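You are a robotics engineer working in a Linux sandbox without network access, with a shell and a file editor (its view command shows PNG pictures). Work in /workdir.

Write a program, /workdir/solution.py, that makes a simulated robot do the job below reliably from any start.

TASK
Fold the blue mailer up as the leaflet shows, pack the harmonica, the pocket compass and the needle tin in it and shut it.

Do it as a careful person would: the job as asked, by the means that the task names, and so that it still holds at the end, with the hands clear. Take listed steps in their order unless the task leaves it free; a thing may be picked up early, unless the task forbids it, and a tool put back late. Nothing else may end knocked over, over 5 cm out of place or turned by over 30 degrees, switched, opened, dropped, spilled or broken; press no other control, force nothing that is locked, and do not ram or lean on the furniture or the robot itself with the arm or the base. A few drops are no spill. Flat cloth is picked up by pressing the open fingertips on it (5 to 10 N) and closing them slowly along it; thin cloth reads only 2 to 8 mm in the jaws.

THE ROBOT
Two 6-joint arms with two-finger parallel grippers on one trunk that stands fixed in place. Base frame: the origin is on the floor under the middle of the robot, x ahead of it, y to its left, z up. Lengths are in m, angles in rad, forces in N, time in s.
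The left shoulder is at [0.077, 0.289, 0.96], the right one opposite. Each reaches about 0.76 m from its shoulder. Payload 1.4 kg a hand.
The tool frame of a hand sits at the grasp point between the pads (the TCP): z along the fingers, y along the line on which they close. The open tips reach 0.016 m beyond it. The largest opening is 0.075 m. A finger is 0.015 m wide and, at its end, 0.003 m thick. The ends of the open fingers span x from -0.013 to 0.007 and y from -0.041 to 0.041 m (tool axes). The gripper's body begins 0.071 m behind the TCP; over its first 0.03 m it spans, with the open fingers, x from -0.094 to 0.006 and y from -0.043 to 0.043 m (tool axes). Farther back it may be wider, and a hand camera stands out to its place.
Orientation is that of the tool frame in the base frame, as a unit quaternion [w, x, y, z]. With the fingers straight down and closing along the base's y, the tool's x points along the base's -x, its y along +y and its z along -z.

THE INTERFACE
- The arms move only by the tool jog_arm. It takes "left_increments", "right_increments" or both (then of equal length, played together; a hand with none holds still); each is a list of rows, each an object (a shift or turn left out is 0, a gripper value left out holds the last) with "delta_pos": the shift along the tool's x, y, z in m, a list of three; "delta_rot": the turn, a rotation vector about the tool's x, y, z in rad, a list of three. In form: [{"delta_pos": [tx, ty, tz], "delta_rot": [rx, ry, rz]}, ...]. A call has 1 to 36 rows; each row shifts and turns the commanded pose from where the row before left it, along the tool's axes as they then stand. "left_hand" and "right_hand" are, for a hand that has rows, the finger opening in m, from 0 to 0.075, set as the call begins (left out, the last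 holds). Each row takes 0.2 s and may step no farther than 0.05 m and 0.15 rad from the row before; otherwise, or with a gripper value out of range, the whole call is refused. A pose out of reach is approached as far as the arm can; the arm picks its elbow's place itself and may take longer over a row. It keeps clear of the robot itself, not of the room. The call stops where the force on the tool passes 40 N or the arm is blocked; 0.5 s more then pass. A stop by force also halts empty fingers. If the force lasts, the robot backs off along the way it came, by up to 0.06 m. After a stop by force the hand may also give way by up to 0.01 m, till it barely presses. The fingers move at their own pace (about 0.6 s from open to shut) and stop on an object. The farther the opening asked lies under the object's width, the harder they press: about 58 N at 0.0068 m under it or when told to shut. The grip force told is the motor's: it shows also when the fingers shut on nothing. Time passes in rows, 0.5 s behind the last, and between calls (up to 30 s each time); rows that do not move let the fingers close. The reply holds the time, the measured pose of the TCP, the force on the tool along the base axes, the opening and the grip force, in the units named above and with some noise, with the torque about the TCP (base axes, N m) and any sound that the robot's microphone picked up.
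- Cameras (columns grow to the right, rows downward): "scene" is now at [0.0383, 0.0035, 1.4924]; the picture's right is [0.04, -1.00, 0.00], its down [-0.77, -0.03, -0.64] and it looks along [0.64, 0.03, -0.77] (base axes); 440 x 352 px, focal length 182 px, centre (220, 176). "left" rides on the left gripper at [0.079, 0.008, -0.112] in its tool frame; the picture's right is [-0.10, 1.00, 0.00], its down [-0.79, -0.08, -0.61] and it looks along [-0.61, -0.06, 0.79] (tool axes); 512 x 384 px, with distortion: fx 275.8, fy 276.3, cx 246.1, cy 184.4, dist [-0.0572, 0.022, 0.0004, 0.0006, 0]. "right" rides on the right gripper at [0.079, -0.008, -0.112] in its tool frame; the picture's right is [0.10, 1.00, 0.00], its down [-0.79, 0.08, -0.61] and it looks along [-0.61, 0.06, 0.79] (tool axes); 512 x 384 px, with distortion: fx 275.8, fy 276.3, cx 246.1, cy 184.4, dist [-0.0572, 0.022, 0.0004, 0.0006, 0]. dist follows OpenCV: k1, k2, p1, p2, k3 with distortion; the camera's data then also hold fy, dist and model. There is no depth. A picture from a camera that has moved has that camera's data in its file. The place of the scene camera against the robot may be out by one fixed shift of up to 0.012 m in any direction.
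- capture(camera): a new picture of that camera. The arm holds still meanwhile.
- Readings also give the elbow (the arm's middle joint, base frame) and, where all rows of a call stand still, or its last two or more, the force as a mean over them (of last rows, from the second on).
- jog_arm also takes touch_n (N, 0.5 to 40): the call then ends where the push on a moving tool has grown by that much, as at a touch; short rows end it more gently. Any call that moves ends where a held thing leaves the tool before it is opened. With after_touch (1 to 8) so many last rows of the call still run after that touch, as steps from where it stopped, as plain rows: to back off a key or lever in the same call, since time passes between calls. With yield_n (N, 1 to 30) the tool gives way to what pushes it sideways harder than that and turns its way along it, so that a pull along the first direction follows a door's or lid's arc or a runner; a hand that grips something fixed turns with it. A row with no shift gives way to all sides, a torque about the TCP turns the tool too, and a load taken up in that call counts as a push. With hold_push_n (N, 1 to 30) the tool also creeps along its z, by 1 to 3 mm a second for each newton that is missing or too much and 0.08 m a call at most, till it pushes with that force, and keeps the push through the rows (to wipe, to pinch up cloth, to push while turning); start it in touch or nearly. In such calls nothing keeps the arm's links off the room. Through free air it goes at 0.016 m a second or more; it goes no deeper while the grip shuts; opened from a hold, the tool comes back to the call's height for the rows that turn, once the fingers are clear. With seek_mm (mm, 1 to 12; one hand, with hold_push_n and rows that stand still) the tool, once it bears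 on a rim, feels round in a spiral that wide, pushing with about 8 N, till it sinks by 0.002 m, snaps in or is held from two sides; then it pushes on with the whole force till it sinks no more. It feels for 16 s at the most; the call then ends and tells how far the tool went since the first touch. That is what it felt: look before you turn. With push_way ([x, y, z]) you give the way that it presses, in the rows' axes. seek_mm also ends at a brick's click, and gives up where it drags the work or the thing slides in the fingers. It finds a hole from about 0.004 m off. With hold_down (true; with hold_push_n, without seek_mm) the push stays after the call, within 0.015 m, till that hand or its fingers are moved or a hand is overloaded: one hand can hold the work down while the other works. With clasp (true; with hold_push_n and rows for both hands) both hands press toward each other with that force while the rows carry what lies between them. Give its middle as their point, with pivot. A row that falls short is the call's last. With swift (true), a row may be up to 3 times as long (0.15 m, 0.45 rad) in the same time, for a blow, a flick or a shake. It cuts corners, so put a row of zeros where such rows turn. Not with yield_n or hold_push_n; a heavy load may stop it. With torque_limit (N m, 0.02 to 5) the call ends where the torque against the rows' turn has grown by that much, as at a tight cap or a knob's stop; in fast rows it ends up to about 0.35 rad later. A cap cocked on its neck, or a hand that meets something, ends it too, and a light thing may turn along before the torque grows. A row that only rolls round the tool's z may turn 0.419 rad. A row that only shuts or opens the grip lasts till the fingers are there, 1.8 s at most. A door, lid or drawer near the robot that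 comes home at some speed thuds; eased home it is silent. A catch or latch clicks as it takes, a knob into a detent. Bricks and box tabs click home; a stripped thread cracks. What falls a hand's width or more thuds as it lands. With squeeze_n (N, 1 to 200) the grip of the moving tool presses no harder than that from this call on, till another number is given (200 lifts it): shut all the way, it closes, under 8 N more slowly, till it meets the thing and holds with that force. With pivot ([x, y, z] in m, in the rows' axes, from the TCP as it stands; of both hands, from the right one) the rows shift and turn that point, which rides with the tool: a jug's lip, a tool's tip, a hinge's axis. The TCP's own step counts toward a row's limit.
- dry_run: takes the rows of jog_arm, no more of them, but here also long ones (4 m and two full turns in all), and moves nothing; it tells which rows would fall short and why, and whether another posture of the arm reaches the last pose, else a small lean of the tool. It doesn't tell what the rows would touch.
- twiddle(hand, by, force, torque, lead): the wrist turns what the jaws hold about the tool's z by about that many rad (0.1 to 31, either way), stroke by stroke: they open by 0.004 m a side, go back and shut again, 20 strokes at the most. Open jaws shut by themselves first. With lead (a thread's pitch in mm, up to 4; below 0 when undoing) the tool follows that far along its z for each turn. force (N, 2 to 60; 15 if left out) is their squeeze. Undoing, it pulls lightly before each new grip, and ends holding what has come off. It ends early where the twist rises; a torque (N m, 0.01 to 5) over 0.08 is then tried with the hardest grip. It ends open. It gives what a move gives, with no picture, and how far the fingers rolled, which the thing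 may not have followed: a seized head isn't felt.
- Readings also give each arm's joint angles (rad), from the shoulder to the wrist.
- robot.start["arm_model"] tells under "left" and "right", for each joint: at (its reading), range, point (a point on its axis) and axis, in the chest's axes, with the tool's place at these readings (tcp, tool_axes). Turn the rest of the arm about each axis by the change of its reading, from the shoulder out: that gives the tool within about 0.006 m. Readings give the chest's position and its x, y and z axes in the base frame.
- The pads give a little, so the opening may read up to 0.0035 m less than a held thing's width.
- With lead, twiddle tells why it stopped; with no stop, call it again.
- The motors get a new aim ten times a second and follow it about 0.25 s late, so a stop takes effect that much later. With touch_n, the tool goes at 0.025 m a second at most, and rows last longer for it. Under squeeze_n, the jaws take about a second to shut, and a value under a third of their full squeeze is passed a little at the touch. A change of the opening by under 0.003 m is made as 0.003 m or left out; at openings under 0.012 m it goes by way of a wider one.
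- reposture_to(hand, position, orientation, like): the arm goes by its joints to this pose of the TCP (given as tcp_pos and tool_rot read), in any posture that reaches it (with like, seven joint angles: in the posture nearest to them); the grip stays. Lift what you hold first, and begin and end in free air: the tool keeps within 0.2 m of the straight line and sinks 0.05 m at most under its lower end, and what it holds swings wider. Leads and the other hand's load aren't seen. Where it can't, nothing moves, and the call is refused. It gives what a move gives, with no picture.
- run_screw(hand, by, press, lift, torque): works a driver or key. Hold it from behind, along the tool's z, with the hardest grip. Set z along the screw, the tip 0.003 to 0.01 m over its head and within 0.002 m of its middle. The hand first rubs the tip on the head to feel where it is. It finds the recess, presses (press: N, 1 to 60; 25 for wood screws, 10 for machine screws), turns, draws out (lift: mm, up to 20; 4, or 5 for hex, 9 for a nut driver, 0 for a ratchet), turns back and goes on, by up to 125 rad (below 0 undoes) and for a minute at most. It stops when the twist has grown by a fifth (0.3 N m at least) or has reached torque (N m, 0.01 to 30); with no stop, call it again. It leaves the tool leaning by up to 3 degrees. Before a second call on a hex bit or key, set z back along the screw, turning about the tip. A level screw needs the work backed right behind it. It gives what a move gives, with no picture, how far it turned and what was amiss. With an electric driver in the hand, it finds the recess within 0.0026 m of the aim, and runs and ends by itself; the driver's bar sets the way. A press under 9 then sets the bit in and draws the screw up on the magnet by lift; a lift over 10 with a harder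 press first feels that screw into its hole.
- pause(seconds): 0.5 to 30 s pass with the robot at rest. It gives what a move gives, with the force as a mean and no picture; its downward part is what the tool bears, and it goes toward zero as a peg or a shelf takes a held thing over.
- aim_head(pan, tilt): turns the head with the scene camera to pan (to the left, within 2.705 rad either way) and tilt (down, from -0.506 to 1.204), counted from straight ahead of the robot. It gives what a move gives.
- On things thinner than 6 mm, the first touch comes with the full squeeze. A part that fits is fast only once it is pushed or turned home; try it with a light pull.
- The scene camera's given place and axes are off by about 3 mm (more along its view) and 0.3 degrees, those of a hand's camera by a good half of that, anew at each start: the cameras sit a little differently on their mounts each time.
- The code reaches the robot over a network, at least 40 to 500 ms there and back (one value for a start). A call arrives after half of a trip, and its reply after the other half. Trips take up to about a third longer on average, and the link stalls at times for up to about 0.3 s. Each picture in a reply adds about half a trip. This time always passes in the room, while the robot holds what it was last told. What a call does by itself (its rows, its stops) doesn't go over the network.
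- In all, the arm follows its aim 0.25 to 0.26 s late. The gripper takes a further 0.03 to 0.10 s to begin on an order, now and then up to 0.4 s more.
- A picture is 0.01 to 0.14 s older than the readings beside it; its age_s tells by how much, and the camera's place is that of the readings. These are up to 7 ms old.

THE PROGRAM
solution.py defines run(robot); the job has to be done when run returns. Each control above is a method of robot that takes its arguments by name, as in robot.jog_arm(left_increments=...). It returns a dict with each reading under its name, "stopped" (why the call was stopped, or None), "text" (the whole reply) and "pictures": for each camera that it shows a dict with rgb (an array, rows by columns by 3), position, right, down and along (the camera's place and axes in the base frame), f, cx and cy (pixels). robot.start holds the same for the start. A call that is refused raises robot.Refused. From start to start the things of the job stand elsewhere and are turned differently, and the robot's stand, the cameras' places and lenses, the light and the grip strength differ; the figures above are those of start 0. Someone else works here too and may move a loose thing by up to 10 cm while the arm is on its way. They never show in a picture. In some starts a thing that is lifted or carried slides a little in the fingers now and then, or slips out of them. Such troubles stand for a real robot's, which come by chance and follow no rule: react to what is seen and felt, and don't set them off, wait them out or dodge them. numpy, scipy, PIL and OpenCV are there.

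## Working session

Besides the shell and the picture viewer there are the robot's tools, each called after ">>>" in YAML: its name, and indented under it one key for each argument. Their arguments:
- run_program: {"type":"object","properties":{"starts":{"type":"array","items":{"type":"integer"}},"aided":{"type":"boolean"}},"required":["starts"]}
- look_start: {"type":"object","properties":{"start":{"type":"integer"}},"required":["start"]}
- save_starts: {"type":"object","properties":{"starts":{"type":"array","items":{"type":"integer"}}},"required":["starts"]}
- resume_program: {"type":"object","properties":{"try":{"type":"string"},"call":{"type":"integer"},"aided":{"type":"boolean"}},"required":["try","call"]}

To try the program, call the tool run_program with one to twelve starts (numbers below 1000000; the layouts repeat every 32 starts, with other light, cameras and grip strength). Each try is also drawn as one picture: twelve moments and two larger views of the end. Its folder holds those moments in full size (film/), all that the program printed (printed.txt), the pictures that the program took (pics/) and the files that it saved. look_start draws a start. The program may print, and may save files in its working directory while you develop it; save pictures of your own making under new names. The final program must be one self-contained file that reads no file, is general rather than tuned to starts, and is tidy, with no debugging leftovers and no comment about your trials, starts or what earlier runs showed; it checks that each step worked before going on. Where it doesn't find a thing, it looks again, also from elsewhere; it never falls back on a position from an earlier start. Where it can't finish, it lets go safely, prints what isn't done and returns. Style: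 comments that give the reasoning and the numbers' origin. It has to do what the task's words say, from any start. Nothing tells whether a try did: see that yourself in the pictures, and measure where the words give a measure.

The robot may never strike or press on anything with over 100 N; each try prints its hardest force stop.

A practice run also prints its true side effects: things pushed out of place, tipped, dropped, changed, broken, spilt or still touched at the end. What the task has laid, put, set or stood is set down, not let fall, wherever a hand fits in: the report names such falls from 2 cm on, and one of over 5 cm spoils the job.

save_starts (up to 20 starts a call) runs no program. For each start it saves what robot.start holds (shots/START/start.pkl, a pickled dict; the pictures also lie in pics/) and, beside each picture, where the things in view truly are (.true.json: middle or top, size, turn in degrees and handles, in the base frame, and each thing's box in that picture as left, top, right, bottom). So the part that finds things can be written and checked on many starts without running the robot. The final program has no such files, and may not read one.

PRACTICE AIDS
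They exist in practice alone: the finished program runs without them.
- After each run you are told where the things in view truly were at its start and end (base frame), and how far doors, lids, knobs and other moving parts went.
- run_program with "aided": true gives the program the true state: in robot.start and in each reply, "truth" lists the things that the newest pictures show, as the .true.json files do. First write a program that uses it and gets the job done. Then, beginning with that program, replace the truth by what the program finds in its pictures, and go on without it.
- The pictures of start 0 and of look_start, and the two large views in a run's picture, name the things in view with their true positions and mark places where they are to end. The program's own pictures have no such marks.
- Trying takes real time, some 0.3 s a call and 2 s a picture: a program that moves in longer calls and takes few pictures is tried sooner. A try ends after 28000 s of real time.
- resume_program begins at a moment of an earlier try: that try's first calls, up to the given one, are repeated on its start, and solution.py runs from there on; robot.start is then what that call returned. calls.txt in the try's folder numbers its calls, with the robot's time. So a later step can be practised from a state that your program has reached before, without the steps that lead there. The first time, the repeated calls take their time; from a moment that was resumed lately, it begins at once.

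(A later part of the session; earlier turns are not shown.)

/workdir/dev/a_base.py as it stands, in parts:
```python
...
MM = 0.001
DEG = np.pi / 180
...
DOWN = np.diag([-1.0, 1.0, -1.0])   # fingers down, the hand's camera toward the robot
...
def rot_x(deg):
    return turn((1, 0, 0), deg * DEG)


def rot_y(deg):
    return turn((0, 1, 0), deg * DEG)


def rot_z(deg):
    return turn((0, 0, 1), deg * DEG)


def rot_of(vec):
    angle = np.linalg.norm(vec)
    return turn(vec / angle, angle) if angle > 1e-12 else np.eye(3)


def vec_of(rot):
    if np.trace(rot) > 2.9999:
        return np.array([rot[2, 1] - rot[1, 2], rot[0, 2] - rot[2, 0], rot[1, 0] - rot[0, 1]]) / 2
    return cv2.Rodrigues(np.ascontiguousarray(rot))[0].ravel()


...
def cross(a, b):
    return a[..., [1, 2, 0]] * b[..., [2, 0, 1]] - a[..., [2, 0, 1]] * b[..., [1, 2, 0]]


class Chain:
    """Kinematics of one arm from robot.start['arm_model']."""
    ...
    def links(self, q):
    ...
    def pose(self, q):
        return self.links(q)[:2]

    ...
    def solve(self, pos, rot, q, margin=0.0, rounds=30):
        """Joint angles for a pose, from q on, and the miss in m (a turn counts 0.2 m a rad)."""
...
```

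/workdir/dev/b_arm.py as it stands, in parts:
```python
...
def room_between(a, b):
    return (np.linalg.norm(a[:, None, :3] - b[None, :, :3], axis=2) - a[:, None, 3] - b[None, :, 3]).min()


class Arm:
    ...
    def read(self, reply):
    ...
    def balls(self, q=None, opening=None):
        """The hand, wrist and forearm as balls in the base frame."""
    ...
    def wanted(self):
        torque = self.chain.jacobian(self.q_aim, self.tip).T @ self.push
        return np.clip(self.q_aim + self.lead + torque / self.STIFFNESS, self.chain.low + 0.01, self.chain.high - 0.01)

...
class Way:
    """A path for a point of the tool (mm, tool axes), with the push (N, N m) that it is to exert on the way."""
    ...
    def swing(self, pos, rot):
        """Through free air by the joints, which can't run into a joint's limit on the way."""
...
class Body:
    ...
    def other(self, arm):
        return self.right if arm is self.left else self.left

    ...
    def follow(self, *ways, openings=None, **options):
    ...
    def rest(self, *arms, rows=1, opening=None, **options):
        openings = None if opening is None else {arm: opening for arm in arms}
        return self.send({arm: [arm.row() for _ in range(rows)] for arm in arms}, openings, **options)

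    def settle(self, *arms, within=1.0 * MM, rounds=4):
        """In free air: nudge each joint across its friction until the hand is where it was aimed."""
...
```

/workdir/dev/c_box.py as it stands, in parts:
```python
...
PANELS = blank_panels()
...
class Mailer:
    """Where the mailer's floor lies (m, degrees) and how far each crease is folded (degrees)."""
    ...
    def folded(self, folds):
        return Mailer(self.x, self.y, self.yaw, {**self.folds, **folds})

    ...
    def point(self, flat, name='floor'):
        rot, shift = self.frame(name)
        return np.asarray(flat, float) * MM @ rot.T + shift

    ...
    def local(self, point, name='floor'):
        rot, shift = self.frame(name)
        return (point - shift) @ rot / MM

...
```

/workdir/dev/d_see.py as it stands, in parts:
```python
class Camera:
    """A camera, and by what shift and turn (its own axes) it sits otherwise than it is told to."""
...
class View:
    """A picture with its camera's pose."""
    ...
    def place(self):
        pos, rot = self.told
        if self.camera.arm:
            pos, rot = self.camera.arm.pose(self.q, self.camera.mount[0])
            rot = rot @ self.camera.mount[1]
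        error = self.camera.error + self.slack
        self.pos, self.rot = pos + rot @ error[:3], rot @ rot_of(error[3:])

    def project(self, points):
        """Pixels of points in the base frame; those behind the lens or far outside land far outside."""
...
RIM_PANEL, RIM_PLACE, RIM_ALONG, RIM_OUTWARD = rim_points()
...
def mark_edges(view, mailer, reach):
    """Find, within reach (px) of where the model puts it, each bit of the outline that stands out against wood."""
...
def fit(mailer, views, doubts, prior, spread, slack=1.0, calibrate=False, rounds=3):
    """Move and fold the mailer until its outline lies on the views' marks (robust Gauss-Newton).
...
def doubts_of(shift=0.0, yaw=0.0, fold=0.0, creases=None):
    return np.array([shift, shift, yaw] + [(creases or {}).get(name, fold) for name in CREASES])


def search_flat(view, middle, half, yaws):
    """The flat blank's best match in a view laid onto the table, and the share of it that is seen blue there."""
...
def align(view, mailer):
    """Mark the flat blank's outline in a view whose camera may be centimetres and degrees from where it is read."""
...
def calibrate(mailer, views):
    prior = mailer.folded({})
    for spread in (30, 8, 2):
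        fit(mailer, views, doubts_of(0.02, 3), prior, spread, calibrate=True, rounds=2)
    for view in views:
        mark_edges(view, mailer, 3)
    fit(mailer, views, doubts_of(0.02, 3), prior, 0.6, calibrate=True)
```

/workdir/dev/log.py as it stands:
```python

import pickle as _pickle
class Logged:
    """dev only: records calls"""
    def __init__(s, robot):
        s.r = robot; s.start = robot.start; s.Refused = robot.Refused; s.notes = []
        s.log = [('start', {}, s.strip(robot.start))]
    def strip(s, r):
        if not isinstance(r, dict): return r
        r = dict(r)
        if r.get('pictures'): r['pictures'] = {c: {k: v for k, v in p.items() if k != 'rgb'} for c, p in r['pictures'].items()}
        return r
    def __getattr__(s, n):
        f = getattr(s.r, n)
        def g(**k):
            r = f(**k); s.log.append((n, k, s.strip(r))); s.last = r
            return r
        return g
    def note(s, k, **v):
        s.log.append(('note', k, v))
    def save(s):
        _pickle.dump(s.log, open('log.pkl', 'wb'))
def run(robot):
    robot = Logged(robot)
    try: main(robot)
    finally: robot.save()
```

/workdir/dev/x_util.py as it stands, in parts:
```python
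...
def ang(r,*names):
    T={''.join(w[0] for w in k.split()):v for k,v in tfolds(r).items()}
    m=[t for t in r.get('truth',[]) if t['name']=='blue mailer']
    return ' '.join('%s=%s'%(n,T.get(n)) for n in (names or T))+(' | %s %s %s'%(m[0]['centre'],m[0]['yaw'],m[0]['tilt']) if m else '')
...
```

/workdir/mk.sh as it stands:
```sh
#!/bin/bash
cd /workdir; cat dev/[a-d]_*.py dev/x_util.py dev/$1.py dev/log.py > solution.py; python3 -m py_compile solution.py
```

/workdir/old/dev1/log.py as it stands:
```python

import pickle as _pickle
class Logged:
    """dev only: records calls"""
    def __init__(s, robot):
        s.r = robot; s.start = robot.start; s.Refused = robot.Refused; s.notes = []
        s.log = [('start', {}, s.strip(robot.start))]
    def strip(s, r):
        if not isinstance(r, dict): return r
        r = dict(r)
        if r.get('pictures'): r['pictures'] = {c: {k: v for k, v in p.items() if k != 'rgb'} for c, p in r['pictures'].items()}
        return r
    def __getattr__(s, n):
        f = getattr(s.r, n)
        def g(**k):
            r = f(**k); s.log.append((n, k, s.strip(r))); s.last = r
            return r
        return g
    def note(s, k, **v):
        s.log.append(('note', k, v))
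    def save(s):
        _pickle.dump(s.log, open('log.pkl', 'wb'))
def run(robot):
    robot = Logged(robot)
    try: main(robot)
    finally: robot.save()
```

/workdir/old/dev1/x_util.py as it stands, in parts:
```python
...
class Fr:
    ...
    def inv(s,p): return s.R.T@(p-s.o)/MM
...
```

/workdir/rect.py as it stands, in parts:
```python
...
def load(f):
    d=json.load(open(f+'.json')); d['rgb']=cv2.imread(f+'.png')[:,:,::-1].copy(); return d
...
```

```bash
cd /workdir && cat > dev/e9.py <<'EOF'
def main(robot):
    import pickle
    B=Body(robot);L,R=B.left,B.right
    cams={a:Camera(robot.start,a.hand,a) for a in B.arms};head=Camera(robot.start,'scene');T=[]
    def look(c): 
        r=robot.capture(camera=c.name);T.extend(r['truth']);return View(c,r['pictures'][c.name])
    def ready(a): return Way(a).swing(np.array([0.30,0.36*a.side,0.97]),rot_z(-15*a.side)@DOWN)
    B.follow(ready(L),ready(R));B.settle(L,R)
    robot.aim_head(pan=0.0,tilt=1.05)
    sv=look(head)
    M,share=search_flat(sv,(0.43,0.0),0.3,np.arange(-180,180,4));P=M.folded({})
    for reach in(4,3,2):
        mark_edges(sv,M,reach);fit(M,[sv],doubts_of(.02,5),P,reach/4,slack=0)
    views=[sv];mid=M.point((45,0,0));rng=np.random.default_rng(1)
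    pts=M.point(RIM_PLACE)
    for a in B.arms:
        s=a.side;n=0
        while n<18:
            yaw,pitch,lean=rng.uniform(-130,60),rng.uniform(-5,40),rng.uniform(-25,55)
            pos=np.array([rng.uniform(.3,.5),s*rng.uniform(-.05,.28),rng.uniform(.82,.92)])
            rot=rot_y(-pitch)@rot_x(-lean*s)@rot_z(yaw*s)@DOWN
            cp=pos+rot@cams[a].mount[0];loc=(pts-cp)@(rot@cams[a].mount[1])
            vis=(loc[:,2]>0.05)&(np.abs(loc[:,0])<.85*loc[:,2])&(loc[:,1]>-.62*loc[:,2])&(loc[:,1]<-.05*loc[:,2])
            if vis.mean()<.4: continue
            try: w=Way(a).swing(pos,rot)
            except Trouble as e: continue
            bs=[a.balls(st[0]) for st in w.steps]
            if min((b[:,2]-b[:,3]).min() for b in bs)<0.785 or min((b[:-2,0]-b[:-2,3]).min() for b in bs)<0.17 or max((b[:,0]+b[:,3]).max() for b in bs)>0.62: continue
            if min(room_between(b,B.other(a).balls()) for b in bs)<0.05: continue
            B.follow(w);B.rest(a)
            v=look(cams[a]);align(v,M);v.cmd=a.wanted();views.append(v);n+=1
        B.follow(ready(a))
    calibrate(M,views)
    print(M.x,M.y,M.yaw,ang(B.reply))
    for a in B.arms: print(a.offset/DEG,cams[a].error*[1000,1000,1000,57,57,57])
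    print(head.error*[1000,1000,1000,57,57,57])
    out=[]
    for v in views:
        out.append(dict(name=v.camera.name,q=getattr(v,'q',None),cmd=getattr(v,'cmd',None),marks=v.marks,told=v.told,pos=v.pos,rot=v.rot,miss=np.median(np.abs(v.miss))))
    pickle.dump((out,T,(M.x,M.y,M.yaw),robot.start),open('cal.pkl','wb'))
EOF
./mk.sh e9
```

```text
(no output)
```

>>> run_program:
  starts: [0,13,24,18]
  aided: true

```text
start 0: the program ran to its end; ended at 176 s after 118 calls; force stops 0; side effects: none; picture: runs/016_start0/film.png
truly, at the start (base frame, m): blue mailer middle [0.397, 0.024, 0.741], turned -75.0 degrees; harmonica middle [0.457, -0.278, 0.748], turned -58.0 degrees; blue mailer inside top [0.401, 0.025, 0.743], turned -75.0 degrees; pocket compass middle [0.553, -0.219, 0.748], turned 12.0 degrees; needle tin middle [0.441, 0.24, 0.748], turned -14.0 degrees; blue mailer left front ear middle [0.29, 0.106, 0.741], turned to -0.0 degrees (shut 90.0, open 0.0); blue mailer left outer wall middle [0.365, 0.14, 0.741], turned to -0.0 degrees (shut 90.0, open 0.0); blue mailer left wall top middle [0.356, 0.173, 0.741], turned to -0.0 degrees (shut 90.0, open 0.0); blue mailer front wall middle [0.317, 0.002, 0.741], turned to 0.0 degrees (shut 90.0, open 0.0); blue mailer left inner wall middle [0.347, 0.206, 0.741], turned to -0.0 degrees (shut 90.0, open 0.0); blue mailer left back ear middle [0.447, 0.149, 0.741], turned to 0.0 degrees (shut 90.0, open 0.0); blue mailer back wall middle [0.477, 0.046, 0.741], turned to -0.0 degrees (shut 90.0, open 0.0); blue mailer right front ear middle [0.346, -0.101, 0.741], turned to -0.0 degrees (shut 90.0, open 0.0); blue mailer right outer wall middle [0.428, -0.092, 0.741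], turned to -0.0 degrees (shut 90.0, open 0.0); copper shield can middle [0.405, -0.57, 0.773], turned -90.0 degrees; blue mailer left lid wing middle [0.529, 0.164, 0.741], turned to 0.0 degrees (shut 90.0, open 0.0)
truly, at the end (base frame, m): blue mailer middle [0.397, 0.024, 0.741], turned -75.0 degrees; harmonica middle [0.457, -0.278, 0.748], turned -58.0 degrees; blue mailer inside top [0.401, 0.025, 0.743], turned -75.0 degrees; pocket compass middle [0.553, -0.219, 0.748], turned 12.0 degrees; needle tin middle [0.441, 0.24, 0.748], turned -14.0 degrees; blue mailer left inner wall middle [0.347, 0.206, 0.741], turned to -0.0 degrees (shut 90.0, open 0.0); blue mailer left wall top middle [0.356, 0.173, 0.741], turned to -0.0 degrees (shut 90.0, open 0.0); copper shield can middle [0.405, -0.57, 0.773], turned -90.0 degrees; blue mailer left outer wall middle [0.365, 0.14, 0.741], turned to -0.0 degrees (shut 90.0, open 0.0); blue mailer right inner wall middle [0.447, -0.158, 0.741], turned to -0.0 degrees (shut 90.0, open 0.0); blue mailer left front ear middle [0.29, 0.106, 0.741], turned to -0.0 degrees (shut 90.0, open 0.0); blue mailer left back ear middle [0.447, 0.149, 0.741], turned to 0.0 degrees (shut 90.0, open 0.0); blue mailer right front ear middle [0.346, -0.101, 0.741], turned to -0.0 degrees (shut 90.0, open 0.0); blue mailer right wall top middle [0.438, -0.126, 0.741], turned to -0.0 degrees (shut 90.0, open 0.0); silvered amplifier tube middle [0.527, -0.582, 0.79], turned -90.0 degrees; blue mailer right outer wall middle [0.428, -0.092, 0.741], turned to -0.0 degrees (shut 90.0, open 0.0)
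truly, parts that move: blue mailer left front ear turns from 90 (shut) to 0 (open) degrees: -0 at the start, -0 to -0 on the way, -0 at the end; blue mailer left outer wall turns from 90 (shut) to 0 (open) degrees: -0 at the start, -0 to -0 on the way, -0 at the end; blue mailer left wall top turns from 90 (shut) to 0 (open) degrees: -0 at the start, -0 to -0 on the way, -0 at the end; blue mailer front wall turns from 90 (shut) to 0 (open) degrees: 0 at the start, 0 to 0 on the way, 0 at the end; blue mailer left inner wall turns from 90 (shut) to 0 (open) degrees: -0 at the start, -0 to -0 on the way, -0 at the end; blue mailer left back ear turns from 90 (shut) to 0 (open) degrees: 0 at the start, 0 to 0 on the way, 0 at the end; blue mailer back wall turns from 90 (shut) to 0 (open) degrees: -0 at the start, -0 to -0 on the way, -0 at the end; blue mailer right front ear turns from 90 (shut) to 0 (open) degrees: -0 at the start, -0 to -0 on the way, -0 at the end
0.3876296310583328 0.017623600286767162 14.289527768653263 liw=-0.0 lwt=-0.0 low=-0.0 riw=-0.0 lfe=-0.0 lbe=0.0 rfe=-0.0 row=-0.0 llw=0.0 | [0.397, 0.024, 0.741] -75.0 0
[-0.03 -0.36  1.26  0.03 -1.92  0.97] [-1.12  0.89 -2.28  0.06  0.09  0.14]
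[-1.2   0.21  0.75  2.5  -0.11  2.37] [ 1.34  1.32 -1.7  -0.3   0.16  0.05]
[ 5.16  7.32 -9.79 -0.19  0.31  0.68]

start 13: the program ran to its end; ended at 154 s after 116 calls; force stops 0; side effects: none; picture: runs/016_start13/film.png
truly, at the start (base frame, m): blue mailer middle [0.469, 0.072, 0.741], turned -18.0 degrees; harmonica middle [0.422, -0.323, 0.748], turned 170.0 degrees; blue mailer inside top [0.47, 0.076, 0.743], turned -18.0 degrees; pocket compass middle [0.459, -0.174, 0.748], turned 68.0 degrees; needle tin middle [0.533, 0.516, 0.748], turned 133.0 degrees; blue mailer left front ear middle [0.341, 0.027, 0.741], turned to -0.0 degrees (shut 90.0, open 0.0); blue mailer front wall middle [0.443, -0.007, 0.741], turned to 0.0 degrees (shut 90.0, open 0.0); blue mailer left inner wall middle [0.289, 0.129, 0.741], turned to -0.0 degrees (shut 90.0, open 0.0); blue mailer left wall top middle [0.321, 0.119, 0.741], turned to -0.0 degrees (shut 90.0, open 0.0); blue mailer left outer wall middle [0.354, 0.108, 0.741], turned to -0.0 degrees (shut 90.0, open 0.0); blue mailer left back ear middle [0.391, 0.182, 0.741], turned to 0.0 degrees (shut 90.0, open 0.0); blue mailer left lid wing middle [0.424, 0.259, 0.741], turned to 0.0 degrees (shut 90.0, open 0.0); blue mailer right front ear middle [0.546, -0.039, 0.741], turned to -0.0 degrees (shut 90.0, open 0.0); blue mailer back wall middle [0.494, 0.151, 0.741], turned to -0.0 degrees (shut 90.0, open 0.0); blue mailer lid middle [0.519, 0.228, 0.741], turned to -0.0 degrees (shut 90.0, open 0.0); blue mailer right outer wall middle [0.583, 0.035, 0.741], turned to -0.0 degrees (shut 90.0, open 0.0)
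truly, at the end (base frame, m): blue mailer middle [0.469, 0.072, 0.741], turned -18.0 degrees; harmonica middle [0.422, -0.323, 0.748], turned 170.0 degrees; blue mailer inside top [0.47, 0.076, 0.743], turned -18.0 degrees; pocket compass middle [0.459, -0.174, 0.748], turned 68.0 degrees; needle tin middle [0.533, 0.516, 0.748], turned 133.0 degrees; copper shield can middle [0.405, -0.47, 0.773], turned -90.0 degrees; blue mailer left lid wing middle [0.424, 0.259, 0.741], turned to 0.0 degrees (shut 90.0, open 0.0); copper shield can middle [0.405, -0.56, 0.773], turned -90.0 degrees; blue mailer left back ear middle [0.391, 0.182, 0.741], turned to 0.0 degrees (shut 90.0, open 0.0); silvered amplifier tube middle [0.527, -0.482, 0.79], turned -90.0 degrees; blue mailer left inner wall middle [0.289, 0.129, 0.741], turned to -0.0 degrees (shut 90.0, open 0.0); blue mailer left wall top middle [0.321, 0.119, 0.741], turned to -0.0 degrees (shut 90.0, open 0.0); blue mailer tuck flap middle [0.543, 0.302, 0.741], turned to -0.0 degrees (shut 90.0, open 0.0); amber detector tube middle [0.527, -0.548, 0.79], turned -90.0 degrees; blue mailer lid middle [0.519, 0.228, 0.741], turned to -0.0 degrees (shut 90.0, open 0.0); blue mailer left outer wall middle [0.354, 0.108, 0.741], turned to -0.0 degrees (shut 90.0, open 0.0)
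truly, parts that move: blue mailer left front ear turns from 90 (shut) to 0 (open) degrees: -0 at the start, -0 to -0 on the way, -0 at the end; blue mailer front wall turns from 90 (shut) to 0 (open) degrees: 0 at the start, 0 to 0 on the way, 0 at the end; blue mailer left inner wall turns from 90 (shut) to 0 (open) degrees: -0 at the start, -0 to -0 on the way, -0 at the end; blue mailer left wall top turns from 90 (shut) to 0 (open) degrees: -0 at the start, -0 to -0 on the way, -0 at the end; blue mailer left outer wall turns from 90 (shut) to 0 (open) degrees: -0 at the start, -0 to -0 on the way, -0 at the end; blue mailer left back ear turns from 90 (shut) to 0 (open) degrees: 0 at the start, 0 to 0 on the way, 0 at the end; blue mailer left lid wing turns from 90 (shut) to 0 (open) degrees: 0 at the start, 0 to 0 on the way, 0 at the end; blue mailer right front ear turns from 90 (shut) to 0 (open) degrees: -0 at the start, -0 to -0 on the way, -0 at the end
0.4654023607380845 0.08372243157074263 74.28613415990618 llw=0.0 lbe=0.0 liw=-0.0 lwt=-0.0 tf=-0.0 l=-0.0 low=-0.0 | [0.469, 0.072, 0.741] -18.0 0
[-2.33 -0.03  0.87  1.8  -0.15  2.7 ] [ 0.28 -0.79 -2.36 -0.17  0.11  0.03]
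[ 1.79  0.3  -0.14 -2.11  0.41 -2.88] [ 0.31  0.09 -1.55 -0.09  0.26  0.15]
[ 1.6   5.44 -8.85 -0.02 -0.47 -1.47]

start 24: the program ran to its end; ended at 188 s after 118 calls; force stops 0; side effects: none; picture: runs/016_start24/film.png
truly, at the start (base frame, m): blue mailer middle [0.516, 0.025, 0.741], turned 5.0 degrees; harmonica middle [0.409, -0.269, 0.748], turned -166.0 degrees; blue mailer inside top [0.515, 0.029, 0.743], turned 5.0 degrees; pocket compass middle [0.431, -0.373, 0.748], turned -74.0 degrees; needle tin middle [0.592, 0.411, 0.748], turned -175.0 degrees; blue mailer left front ear middle [0.416, -0.067, 0.741], turned to -0.0 degrees (shut 90.0, open 0.0); blue mailer left inner wall middle [0.328, 0.007, 0.741], turned to -0.0 degrees (shut 90.0, open 0.0); blue mailer left wall top middle [0.362, 0.01, 0.741], turned to -0.0 degrees (shut 90.0, open 0.0); blue mailer left outer wall middle [0.396, 0.013, 0.741], turned to -0.0 degrees (shut 90.0, open 0.0); blue mailer front wall middle [0.524, -0.058, 0.741], turned to 0.0 degrees (shut 90.0, open 0.0); blue mailer left back ear middle [0.401, 0.096, 0.741], turned to 0.0 degrees (shut 90.0, open 0.0); blue mailer left lid wing middle [0.401, 0.179, 0.741], turned to 0.0 degrees (shut 90.0, open 0.0); blue mailer back wall middle [0.508, 0.107, 0.741], turned to -0.0 degrees (shut 90.0, open 0.0); blue mailer lid middle [0.5, 0.188, 0.741], turned to -0.0 degrees (shut 90.0, open 0.0); blue mailer right front ear middle [0.63, -0.047, 0.741], turned to -0.0 degrees (shut 90.0, open 0.0); blue mailer tuck flap middle [0.493, 0.266, 0.741], turned to -0.0 degrees (shut 90.0, open 0.0)
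truly, at the end (base frame, m): blue mailer middle [0.516, 0.025, 0.741], turned 5.0 degrees; harmonica middle [0.409, -0.269, 0.748], turned -166.0 degrees; blue mailer inside top [0.515, 0.029, 0.743], turned 5.0 degrees; pocket compass middle [0.431, -0.373, 0.748], turned -74.0 degrees; needle tin middle [0.592, 0.411, 0.748], turned -175.0 degrees; copper shield can middle [0.405, -0.57, 0.773], turned -90.0 degrees; blue mailer left lid wing middle [0.401, 0.179, 0.741], turned to 0.0 degrees (shut 90.0, open 0.0); blue mailer tuck flap middle [0.493, 0.266, 0.741], turned to -0.0 degrees (shut 90.0, open 0.0); blue mailer lid middle [0.5, 0.188, 0.741], turned to -0.0 degrees (shut 90.0, open 0.0); silvered amplifier tube middle [0.527, -0.582, 0.79], turned -90.0 degrees; blue mailer left back ear middle [0.401, 0.096, 0.741], turned to 0.0 degrees (shut 90.0, open 0.0); copper shield can middle [0.405, -0.66, 0.773], turned -90.0 degrees; blue mailer left front ear middle [0.416, -0.067, 0.741], turned to -0.0 degrees (shut 90.0, open 0.0); silvered amplifier tube middle [0.593, -0.549, 0.79], turned -90.0 degrees; blue mailer back wall middle [0.508, 0.107, 0.741], turned to -0.0 degrees (shut 90.0, open 0.0); amber detector tube middle [0.527, -0.648, 0.79], turned -90.0 degrees
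truly, parts that move: blue mailer left front ear turns from 90 (shut) to 0 (open) degrees: -0 at the start, -0 to -0 on the way, -0 at the end; blue mailer left inner wall turns from 90 (shut) to 0 (open) degrees: -0 at the start, -0 to -0 on the way, -0 at the end; blue mailer left wall top turns from 90 (shut) to 0 (open) degrees: -0 at the start, -0 to -0 on the way, -0 at the end; blue mailer left outer wall turns from 90 (shut) to 0 (open) degrees: -0 at the start, -0 to -0 on the way, -0 at the end; blue mailer front wall turns from 90 (shut) to 0 (open) degrees: 0 at the start, 0 to 0 on the way, 0 at the end; blue mailer left back ear turns from 90 (shut) to 0 (open) degrees: 0 at the start, 0 to 0 on the way, 0 at the end; blue mailer left lid wing turns from 90 (shut) to 0 (open) degrees: 0 at the start, 0 to 0 on the way, 0 at the end; blue mailer back wall turns from 90 (shut) to 0 (open) degrees: -0 at the start, -0 to -0 on the way, -0 at the end
0.5129662012095707 0.03255310001747984 96.4782243836875 llw=0.0 tf=-0.0 l=-0.0 lbe=0.0 lfe=-0.0 bw=-0.0 | [0.516, 0.025, 0.741] 5.0 0
[-1.45  0.54  0.3   1.35 -1.22 -2.96] [-0.13  0.29 -2.87 -0.12 -0.03  0.02]
[-0.09 -0.01  0.29 -0.45 -1.85  0.87] [ 0.5   0.39 -4.2  -0.17 -0.11 -0.11]
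[-2.34  2.94 -4.36  0.21 -0.39 -0.84]

start 18: the program ran to its end; ended at 183 s after 117 calls; force stops 0; side effects: none; picture: runs/016_start18/film.png
truly, at the start (base frame, m): blue mailer middle [0.459, 0.013, 0.741], turned -111.0 degrees; harmonica middle [0.429, -0.288, 0.748], turned 62.0 degrees; blue mailer inside top [0.463, 0.011, 0.743], turned -111.0 degrees; pocket compass middle [0.643, -0.358, 0.748], turned -127.0 degrees; needle tin middle [0.447, 0.347, 0.748], turned -131.0 degrees; blue mailer right inner wall middle [0.391, -0.164, 0.741], turned to -0.0 degrees (shut 90.0, open 0.0); blue mailer right wall top middle [0.403, -0.132, 0.741], turned to -0.0 degrees (shut 90.0, open 0.0); blue mailer right outer wall middle [0.416, -0.099, 0.741], turned to -0.0 degrees (shut 90.0, open 0.0); blue mailer right front ear middle [0.344, -0.058, 0.741], turned to -0.0 degrees (shut 90.0, open 0.0); blue mailer front wall middle [0.382, 0.042, 0.741], turned to 0.0 degrees (shut 90.0, open 0.0); blue mailer right back ear middle [0.496, -0.117, 0.741], turned to 0.0 degrees (shut 90.0, open 0.0); blue mailer left front ear middle [0.422, 0.142, 0.741], turned to -0.0 degrees (shut 90.0, open 0.0); blue mailer right lid wing middle [0.576, -0.14, 0.741], turned to 0.0 degrees (shut 90.0, open 0.0); blue mailer left outer wall middle [0.503, 0.124, 0.741], turned to -0.0 degrees (shut 90.0, open 0.0); blue mailer back wall middle [0.537, -0.018, 0.741], turned to -0.0 degrees (shut 90.0, open 0.0); blue mailer left wall top middle [0.515, 0.157, 0.741], turned to -0.0 degrees (shut 90.0, open 0.0)
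truly, at the end (base frame, m): blue mailer middle [0.459, 0.013, 0.741], turned -111.0 degrees; harmonica middle [0.429, -0.288, 0.748], turned 62.0 degrees; blue mailer inside top [0.463, 0.011, 0.743], turned -111.0 degrees; pocket compass middle [0.643, -0.358, 0.748], turned -127.0 degrees; needle tin middle [0.447, 0.347, 0.748], turned -131.0 degrees; blue mailer right inner wall middle [0.391, -0.164, 0.741], turned to -0.0 degrees (shut 90.0, open 0.0); copper shield can middle [0.455, -0.57, 0.773], turned -90.0 degrees; blue mailer right wall top middle [0.403, -0.132, 0.741], turned to -0.0 degrees (shut 90.0, open 0.0); blue mailer left front ear middle [0.422, 0.142, 0.741], turned to -0.0 degrees (shut 90.0, open 0.0); blue mailer right outer wall middle [0.416, -0.099, 0.741], turned to -0.0 degrees (shut 90.0, open 0.0); blue mailer left inner wall middle [0.528, 0.189, 0.741], turned to -0.0 degrees (shut 90.0, open 0.0); blue mailer left wall top middle [0.515, 0.157, 0.741], turned to -0.0 degrees (shut 90.0, open 0.0); blue mailer right front ear middle [0.344, -0.058, 0.741], turned to -0.0 degrees (shut 90.0, open 0.0); blue mailer right back ear middle [0.496, -0.117, 0.741], turned to 0.0 degrees (shut 90.0, open 0.0); copper shield can middle [0.455, -0.66, 0.773], turned -90.0 degrees; blue mailer left outer wall middle [0.503, 0.124, 0.741], turned to -0.0 degrees (shut 90.0, open 0.0)
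truly, parts that move: blue mailer right inner wall turns from 90 (shut) to 0 (open) degrees: -0 at the start, -0 to -0 on the way, -0 at the end; blue mailer right wall top turns from 90 (shut) to 0 (open) degrees: -0 at the start, -0 to -0 on the way, -0 at the end; blue mailer right outer wall turns from 90 (shut) to 0 (open) degrees: -0 at the start, -0 to -0 on the way, -0 at the end; blue mailer right front ear turns from 90 (shut) to 0 (open) degrees: -0 at the start, -0 to -0 on the way, -0 at the end; blue mailer front wall turns from 90 (shut) to 0 (open) degrees: 0 at the start, 0 to 0 on the way, 0 at the end; blue mailer right back ear turns from 90 (shut) to 0 (open) degrees: 0 at the start, 0 to 0 on the way, 0 at the end; blue mailer left front ear turns from 90 (shut) to 0 (open) degrees: -0 at the start, -0 to -0 on the way, -0 at the end; blue mailer right lid wing turns from 90 (shut) to 0 (open) degrees: 0 at the start, 0 to 0 on the way, 0 at the end
0.4573027860491032 0.013847546286772264 -20.981660048420125 riw=-0.0 rwt=-0.0 lfe=-0.0 row=-0.0 liw=-0.0 lwt=-0.0 rfe=-0.0 rbe=0.0 low=-0.0 fw=0.0 | [0.459, 0.013, 0.741] -111.0 0
[-0.71  0.18  0.43  0.65 -0.77  1.46] [ 0.26 -0.51 -3.79 -0.14  0.06  0.01]
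[-0.46  0.01  0.69 -0.63 -0.64  1.88] [ 0.7   0.79 -1.22  0.05 -0.06 -0.08]
[-1.54  2.56 -8.44 -0.29 -0.   -0.16]
```

```bash
cd /workdir && cat > lib.py <<'EOF'
import glob
_src=''.join(open(f).read() for f in sorted(glob.glob('/workdir/dev/[a-w]_*.py')))+open('/workdir/dev/x_util.py').read()
exec(compile(_src,'lib','exec'))
EOF
cat > cal2.py <<'EOF'
from lib import *
import pickle,sys
from scipy.optimize import least_squares
DATA=[]
for s in(0,13,24,18):
    out,T,m,st=pickle.load(open(f'runs/016_start{s}/cal.pkl','rb'))
    # true pose from pivots
    P={t['name'][12:]:t for t in T if t['name'].startswith('blue mailer ') and 'pivot' in t}
    def r(w):
        M=Mailer(*w);o=[]
        for n,t in P.items():
            p=PANELS[n];d=M.local(np.array(t['pivot']))-p.hinge;o.append(d@p.outward)
            if 'ear' not in n and 'wing' not in n: o+= [d@p.axis,(M.local(np.array(t['centre']))-p.hinge)@p.axis]
        return o
    f=least_squares(r,m,x_scale=[.001,.001,.3]);M=Mailer(*f.x);print(s,f.x*[1000,1000,1],np.std(f.fun),np.array(m)*[1000,1000,1])
    B=type('R',(),{'start':st});B=Body(B)
    for a in B.arms:
        cam=Camera(st,a.hand,a);rows=[]
        for o in out:
            if o['name']!=a.hand: continue
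            v=View(cam,st['pictures'][a.hand]);v.q=o['q'];v.marks=o['marks'];v.place()
            for sp in(30,5,1,.5): fit(M,[v],doubts_of(),M,sp,slack=300,rounds=3)
            # covariance
            seen,flat,found,normals=v.marks;X=M.point(flat);p0,R0=v.pos,v.rot
            def e(d):
                v.pos,v.rot=p0+d[:3],rot_of(d[3:])@R0;return ((v.project(X)-found)*normals).sum(1)
            J=np.array([(e(d*1e-5)-e(d*0))/1e-5 for d in np.eye(6)]).T
            rows.append((o['q'],o['cmd'],p0,R0,np.linalg.inv(J.T@J)))
        DATA.append((s,a.hand,a.chain,cam.mount,rows))
pickle.dump([(s,h,c.__dict__,m,r) for s,h,c,m,r in DATA],open('v/cal2.pkl','wb'))
EOF
python3 cal2.py
cat > cal3.py <<'EOF'
from lib import *
import pickle,sys,copy
from scipy.optimize import least_squares
D=pickle.load(open('v/cal2.pkl','rb'))
def grav(ch,q):
    p,R,P,A=ch.links(q);g=np.array([0,0,-9.81]);t=np.zeros(6)
    for m,c,n in((1.3,(P[1]+P[2])/2,2),(1.0,(P[2]+P[3])/2,3),(0.45,P[4],4),(0.4,P[5],5),(0.75,p+R@[-0.03,0,-0.1],6)):
        t[:n]+=[A[i]@np.cross(c-P[i],m*g) for i in range(n)]
    return t
for terms in sys.argv[1:]:
  print('=====',terms);tot=0
  for s,h,cd,mount,rows in D:
    ch=Chain.__new__(Chain);ch.__dict__=cd;G=[grav(ch,r[0]) for r in rows]
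    def res(w,raw=False):
        o=[];E=[]
        for (q,cmd,p0,R0,Cv),t in zip(rows,G):
            dq=w[:6].copy()
            if 'g' in terms: dq+=w[12:18]*t
            if 'b' in terms: dq+=w[18:24]*np.sign(q-cmd)
            if 's' in terms: dq+=w[24:30]*np.tanh(t/0.05)
            p,R=ch.pose(q+dq*DEG);tcp=p.copy()
            if 'm' in terms: Q=rot_of(np.r_[w[33:35],0]*DEG);p=Q@(p-ch.point[0])+ch.point[0]+w[30:33]*MM;R=Q@R
            p,R=p+R@mount[0],R@mount[1];p,R=p+R@w[6:9]*MM,R@rot_of(w[9:12]*DEG)
            e=np.r_[p0-p,vec_of(R0@R.T)]
            o.append(np.linalg.solve(np.linalg.cholesky(Cv+np.diag([.0003**2]*3+[.001**2]*3)),e));E.append(np.r_[(e[:3]+np.cross(e[3:],tcp-p))/MM,e[3:]/DEG])
        if raw: return np.array(E)
        return np.r_[np.concatenate(o),w[:6]/2,w[6:9]/2,w[9:12]/.3,w[12:30]/.5,w[30:33]/5,w[33:35]/1]
    f=least_squares(res,np.zeros(35),max_nfev=6);w=f.x;tot+=f.cost
    print(s,h[0],'%.0f'%f.cost,w[:6],w[6:12],*[w[a:b] for k,a,b in(('g',12,18),('b',18,24),('s',24,30),('m',30,35)) if k in terms],'rms',np.sqrt((res(w,1)**2).mean(0))[:3])
  print(tot)
EOF
time python3 cal3.py - m gm bm sm gbsm
```

```text
0 [396.81  23.82  15.28] 0.28340351882608067 [387.63  17.62  14.29]
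13 [468.67  71.76  72.2 ] 0.29142771174044524 [465.4   83.72  74.29]
24 [515.75  24.61  95.41] 0.2679722729604993 [512.97  32.55  96.48]
18 [459.29  12.47 -21.21] 0.27878945670116073 [457.3   13.85 -20.98]
===== -
0 l 288 [-1.28  0.26  0.23  0.48 -1.96  0.69] [-1.01  0.46 -1.65  0.1   0.08  0.1 ] rms [1.09 1.38 0.82]
0 r 1038 [-0.96  1.9  -2.8   4.34 -0.05  1.72] [ 0.7  -1.45  2.2  -0.19  0.3   0.24] rms [2.94 2.82 1.93]
13 l 1030 [-1.03  1.45 -1.69  2.9  -0.22  2.03] [ 0.44 -2.09 -0.02 -0.08  0.06 -0.04] rms [2.52 2.59 1.6 ]
13 r 507 [ 0.55 -0.3   1.12 -2.77  0.48 -2.26] [ 0.96  1.02 -3.73 -0.2   0.21  0.05] rms [3.06 1.81 1.47]
24 l 578 [-0.76  1.36 -1.45  2.23 -1.23 -3.26] [ 0.71 -1.33 -0.55 -0.09 -0.05  0.01] rms [1.95 1.51 1.69]
24 r 186 [-0.85 -0.12  0.85 -0.92 -1.81  1.12] [ 0.93  1.33 -5.85 -0.2  -0.14 -0.13] rms [0.94 0.98 0.88]
18 l 257 [-0.61  0.63 -0.28  0.89 -0.74  1.35] [ 0.25 -0.61 -3.56 -0.09  0.06 -0.02] rms [1.37 1.06 0.72]
18 r 304 [-0.74  0.06  0.43 -0.39 -0.68  1.81] [ 0.83  0.38 -0.83  0.06 -0.09 -0.07] rms [0.77 1.24 0.66]
4187.847004439807
===== m
0 l 141 [-0.66  0.28  0.92  0.11 -2.15  1.39] [-1.16  0.89 -2.44  0.03  0.17  0.16] [ 4.38  3.18 -1.07  0.21 -0.59] rms [0.48 0.88 0.58]
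0 r 187 [ 0.02  0.17  0.27  3.19 -0.23  2.63] [ 1.61  2.16 -2.34 -0.33  0.11  0.06] [15.47 -0.99 -4.64 -0.11 -0.3 ] rms [0.72 1.07 0.88]
13 l 198 [-0.05  0.21  0.65  2.24 -0.15  2.87] [-0.02  0.43 -3.65 -0.18  0.16  0.04] [12.62  3.14 -4.19 -0.09 -0.51] rms [0.58 0.95 0.75]
13 r 143 [ 0.04  1.28 -0.68 -1.88  0.25 -2.27] [-0.12 -0.06 -2.29 -0.06  0.25  0.14] [-10.41   1.16  -2.43  -0.06  -1.1 ] rms [1.23 1.09 0.67]
24 l 155 [-0.12  0.31  0.1   1.87 -1.45 -2.58] [ 0.09  0.79 -3.56 -0.15 -0.04  0.03] [ 9.27  2.02 -4.09  0.25 -0.3 ] rms [0.67 0.9  0.62]
24 r 137 [-0.79  0.37 -0.26 -0.24 -1.94  1.29] [ 0.37 -0.16 -4.14 -0.19 -0.13 -0.08] [-3.72 -2.55 -0.79 -0.16 -0.27] rms [0.6  0.85 0.68]
18 l 123 [-0.07  0.15  0.22  0.9  -1.08  1.99] [ 0.45 -0.64 -3.64 -0.14  0.12  0.01] [ 4.26  3.59 -2.14  0.39 -0.35] rms [0.89 0.71 0.7 ]
18 r 135 [-0.26  0.61  0.32 -0.04 -0.86  2.46] [ 0.55  1.18 -0.98  0.06 -0.1  -0.04] [ 1.99 -2.93 -4.48 -0.1  -1.16] rms [0.38 0.97 0.61]
1218.0771118261764
===== gm
0 l 120 [-0.65  0.53  0.84  0.08 -2.18  1.41] [-1.06 -0.22 -1.41  0.02  0.16  0.14] [-0.    0.01 -0.01  0.26  0.51  1.22] [ 3.92  3.66 -0.21  0.09 -0.85] rms [0.46 0.85 0.57]
0 r 169 [ 0.01  0.1   0.34  3.14 -0.26  2.61] [ 1.48  1.32 -1.45 -0.31  0.14  0.09] [-0.    0.02 -0.03  0.34  0.65  0.77] [15.44 -1.05 -4.79  0.08 -0.55] rms [0.75 1.06 0.83]
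13 l 158 [-0.01  0.12  0.47  2.21 -0.19  2.93] [ 0.1  -0.68 -2.68 -0.21  0.17  0.03] [0.   0.03 0.03 0.35 0.61 1.52] [12.79  3.66 -3.76 -0.21 -0.79] rms [0.49 0.95 0.64]
13 r 124 [-0.02  1.17 -0.36 -1.94  0.1  -2.36] [-0.14 -0.56 -1.26  0.02  0.26  0.14] [-0.    0.02 -0.03  0.19  0.93  1.39] [-9.94  1.25 -2.51  0.22 -1.37] rms [1.25 1.12 0.66]
24 l 136 [-0.13  0.25 -0.3   1.94 -1.39 -2.61] [ 0.08  0.44 -3.24 -0.15 -0.03  0.04] [-0.    0.02  0.06  0.23  0.28  1.35] [ 9.26  1.87 -4.39  0.08 -0.46] rms [0.59 0.91 0.61]
24 r 108 [-0.78  0.33  0.13 -0.44 -1.98  1.33] [ 0.39 -0.74 -3.3  -0.14 -0.1  -0.06] [ 0.    0.03 -0.08  0.45  0.56  1.68] [-3.55 -2.87 -0.98  0.02 -0.56] rms [0.53 0.8  0.79]
18 l 96 [-0.11  0.2  -0.11  0.79 -0.98  1.91] [ 0.5  -1.34 -2.66 -0.13  0.11 -0.  ] [0.   0.02 0.05 0.33 0.38 1.13] [ 3.66  3.5  -1.69  0.14 -0.49] rms [0.86 0.74 0.59]
18 r 110 [-0.2   0.5   0.37 -0.14 -0.85  2.51] [ 0.37  0.73 -0.42  0.1  -0.07 -0.01] [-0.    0.03  0.01  0.26  0.6   1.06] [ 2.55 -3.2  -4.88  0.1  -1.51] rms [0.41 0.87 0.46]
1021.436667990799
===== bm
0 l 46 [-0.68  0.52  0.61  0.27 -2.11  1.32] [-0.97  1.31 -2.83 -0.01  0.15  0.13] [ 0.17  0.05 -0.02 -0.03  0.07  0.07] [ 3.41  2.77 -2.04  0.14 -0.66] rms [0.56 0.37 0.45]
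0 r 139 [ 0.05  0.38  0.24  3.03 -0.21  2.68] [ 1.54  1.68 -2.18 -0.34  0.14  0.09] [0.08 0.07 0.04 0.02 0.08 0.08] [15.17 -1.48 -3.55 -0.09 -0.36] rms [0.69 1.   0.79]
13 l 81 [-0.04  0.58  0.39  2.26 -0.15  2.86] [ 0.29  0.47 -3.11 -0.25  0.15  0.02] [ 0.19  0.08 -0.   -0.01  0.08  0.08] [11.18  3.31 -3.94 -0.08 -0.67] rms [0.59 0.41 0.59]
13 r 81 [-0.04  1.45 -0.74 -1.84  0.31 -2.29] [ 0.03 -0.25 -1.83 -0.    0.25  0.13] [0.12 0.01 0.01 0.04 0.04 0.12] [-10.7    1.01  -2.58   0.09  -1.24] rms [1.28 0.87 0.67]
24 l 103 [-0.27  0.35  0.01  1.97 -1.47 -2.7 ] [ 0.04  0.64 -3.44 -0.17 -0.02  0.05] [ 0.1   0.05  0.05  0.07 -0.02  0.12] [ 8.92  1.66 -4.19  0.22 -0.28] rms [0.67 0.69 0.63]
24 r 57 [-0.79  0.64 -0.58 -0.15 -1.98  1.33] [ 0.54  0.34 -4.73 -0.22 -0.11 -0.07] [0.13 0.06 0.02 0.03 0.04 0.13] [-4.59 -2.59 -1.54 -0.19 -0.33] rms [0.47 0.58 0.56]
18 l 70 [-0.27  0.52  0.02  0.95 -1.04  1.85] [ 0.63 -0.45 -3.5  -0.17  0.11 -0.01] [ 0.15 -0.02 -0.04  0.05  0.05  0.04] [ 3.29  2.85 -1.85  0.29 -0.5 ] rms [0.78 0.62 0.6 ]
18 r 97 [-0.27  0.69  0.22  0.01 -0.87  2.45] [ 0.6   1.07 -1.13  0.05 -0.07 -0.02] [0.09 0.02 0.03 0.02 0.05 0.09] [ 1.78 -2.98 -4.79 -0.11 -1.22] rms [0.33 0.82 0.6 ]
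674.2791159638493
===== sm
0 l 120 [-0.61  0.47  0.85 -0.57 -2.18  1.48] [-1.13  0.38 -2.12  0.    0.16  0.15] [0.   0.03 0.05 0.72 0.1  0.19] [ 4.54  3.49 -0.85  0.12 -0.82] rms [0.44 0.83 0.6 ]
0 r 154 [ 0.02  0.6   0.2   2.96 -0.26  2.61] [ 1.38  1.07 -1.48 -0.3   0.13  0.09] [0.   0.04 0.01 0.24 0.24 0.12] [15.11 -1.07 -3.41  0.13 -0.67] rms [0.61 0.99 0.8 ]
13 l 171 [-0.04  0.38  0.51  2.12 -0.15  2.92] [ 0.02 -0.23 -3.25 -0.2   0.18  0.05] [-0.    0.02  0.03  0.16  0.06  0.22] [12.29  3.33 -3.57 -0.17 -0.61] rms [0.51 0.94 0.68]
13 r 126 [ 0.06  1.33 -0.74 -1.66  0.22 -2.21] [ 0.15  0.05 -2.23 -0.04  0.23  0.11] [-0.    0.08 -0.05 -0.1   0.04  0.24] [-10.23   0.91  -3.17   0.05  -1.21] rms [1.35 1.07 0.75]
24 l 129 [-0.11  0.62  0.04  0.6  -1.44 -2.58] [ 0.06  0.36 -3.3  -0.18 -0.03  0.04] [0.   0.04 0.   1.32 0.09 0.18] [ 9.34  2.08 -3.45  0.11 -0.53] rms [0.67 0.86 0.64]
24 r 97 [-0.79  0.79 -0.15 -0.56 -1.92  1.28] [ 0.48 -0.46 -3.8  -0.17 -0.15 -0.1 ] [ 0.    0.05 -0.01  0.23  0.19  0.22] [-3.36 -2.33 -0.05  0.14 -0.66] rms [0.58 0.75 0.83]
18 l 94 [-0.04  0.5   0.08 -0.18 -0.99  2.03] [ 0.47 -0.81 -3.4  -0.17  0.11 -0.01] [-0.    0.03  0.01  1.12  0.05  0.2 ] [ 3.84  3.61 -1.98  0.23 -0.57] rms [0.85 0.67 0.63]
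18 r 117 [-0.28  0.86  0.24 -0.14 -0.85  2.44] [ 0.51  0.81 -0.8   0.06 -0.1  -0.04] [-0.    0.05  0.01  0.15  0.1   0.14] [ 1.84 -2.78 -4.26  0.04 -1.4 ] rms [0.4  0.92 0.5 ]
1008.5697709903303
===== gbsm
0 l 29 [-0.71  0.28  0.27 -0.04 -2.12  1.28] [-0.91  0.7  -2.12 -0.01  0.13  0.12] [0.   0.03 0.06 0.23 0.07 0.  ] [ 0.17  0.04 -0.02  0.    0.06  0.07] [ 0.    0.02  0.02  0.32  0.11 -0.02] [ 3.45  2.77 -1.77  0.03 -0.75] rms [0.5  0.32 0.46]
0 r 107 [ 0.03  0.25 -0.16  3.03 -0.13  2.61] [ 1.35  1.09 -1.78 -0.32  0.17  0.12] [ 0.    0.03  0.05  0.04 -0.12 -0.01] [0.08 0.07 0.   0.04 0.06 0.04] [ 0.    0.02 -0.01  0.26  0.21  0.1 ] [15.08 -0.91 -4.27  0.2  -0.6 ] rms [0.63 0.87 0.68]
13 l 47 [ 0.    0.31  0.22  2.26 -0.16  2.88] [ 0.48 -0.36 -2.27 -0.26  0.16  0.01] [ 0.    0.03 -0.01  0.35 -0.01 -0.01] [ 0.2   0.08 -0.   -0.03  0.07  0.08] [-0.    0.02  0.01  0.11  0.11 -0.06] [10.78  3.78 -4.19 -0.15 -0.79] rms [0.48 0.4  0.5 ]
13 r 57 [-0.06  1.09 -0.39 -1.68  0.29 -2.31] [ 0.09 -0.28 -1.33  0.08  0.25  0.12] [ 0.    0.04 -0.03  0.14  0.99 -0.06] [0.13 0.04 0.01 0.02 0.02 0.07] [-0.    0.07 -0.02 -0.11 -0.16  0.22] [-9.66  1.31 -3.68  0.37 -1.54] rms [1.33 0.93 0.72]
24 l 81 [-0.25 -0.07 -0.12  1.23 -1.42 -2.7 ] [ 0.02  0.44 -3.16 -0.16  0.    0.07] [-0.    0.05  0.01  0.22  0.08  0.02] [ 0.11  0.05  0.01  0.04 -0.05  0.1 ] [ 0.   -0.   -0.01  1.    0.1   0.07] [ 9.3   1.5  -5.44  0.03 -0.46] rms [0.52 0.73 0.59]
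24 r 36 [-0.77  0.54 -0.35 -0.39 -1.97  1.32] [ 0.43  0.08 -4.25 -0.16 -0.11 -0.06] [-0.    0.03 -0.02  0.2   0.04  0.03] [0.14 0.05 0.   0.01 0.03 0.1 ] [ 0.    0.03 -0.02  0.17  0.2   0.02] [-3.98 -2.44 -1.94  0.08 -0.69] rms [0.45 0.53 0.79]
18 l 38 [-0.31  0.25 -0.14  0.29 -0.93  1.77] [ 0.64 -0.56 -3.04 -0.14  0.09 -0.02] [-0.    0.03  0.04  0.2   0.46 -0.05] [ 0.16 -0.01 -0.05  0.02  0.03  0.02] [-0.    0.02 -0.01  0.73  0.04  0.12] [ 3.69  2.19 -2.61 -0.03 -0.69] rms [0.73 0.67 0.56]
18 r 70 [-0.25  0.6   0.2  -0.06 -0.84  2.46] [ 0.45  0.6  -0.59  0.09 -0.05  0.  ] [ 0.    0.04 -0.01  0.2   0.39  0.05] [0.09 0.05 0.02 0.02 0.05 0.04] [0.   0.04 0.01 0.15 0.09 0.11] [ 1.95 -3.01 -5.38  0.16 -1.63] rms [0.36 0.73 0.42]
464.21722874723025
real	0m32.253s
user	0m32.390s
sys	0m0.059s
```

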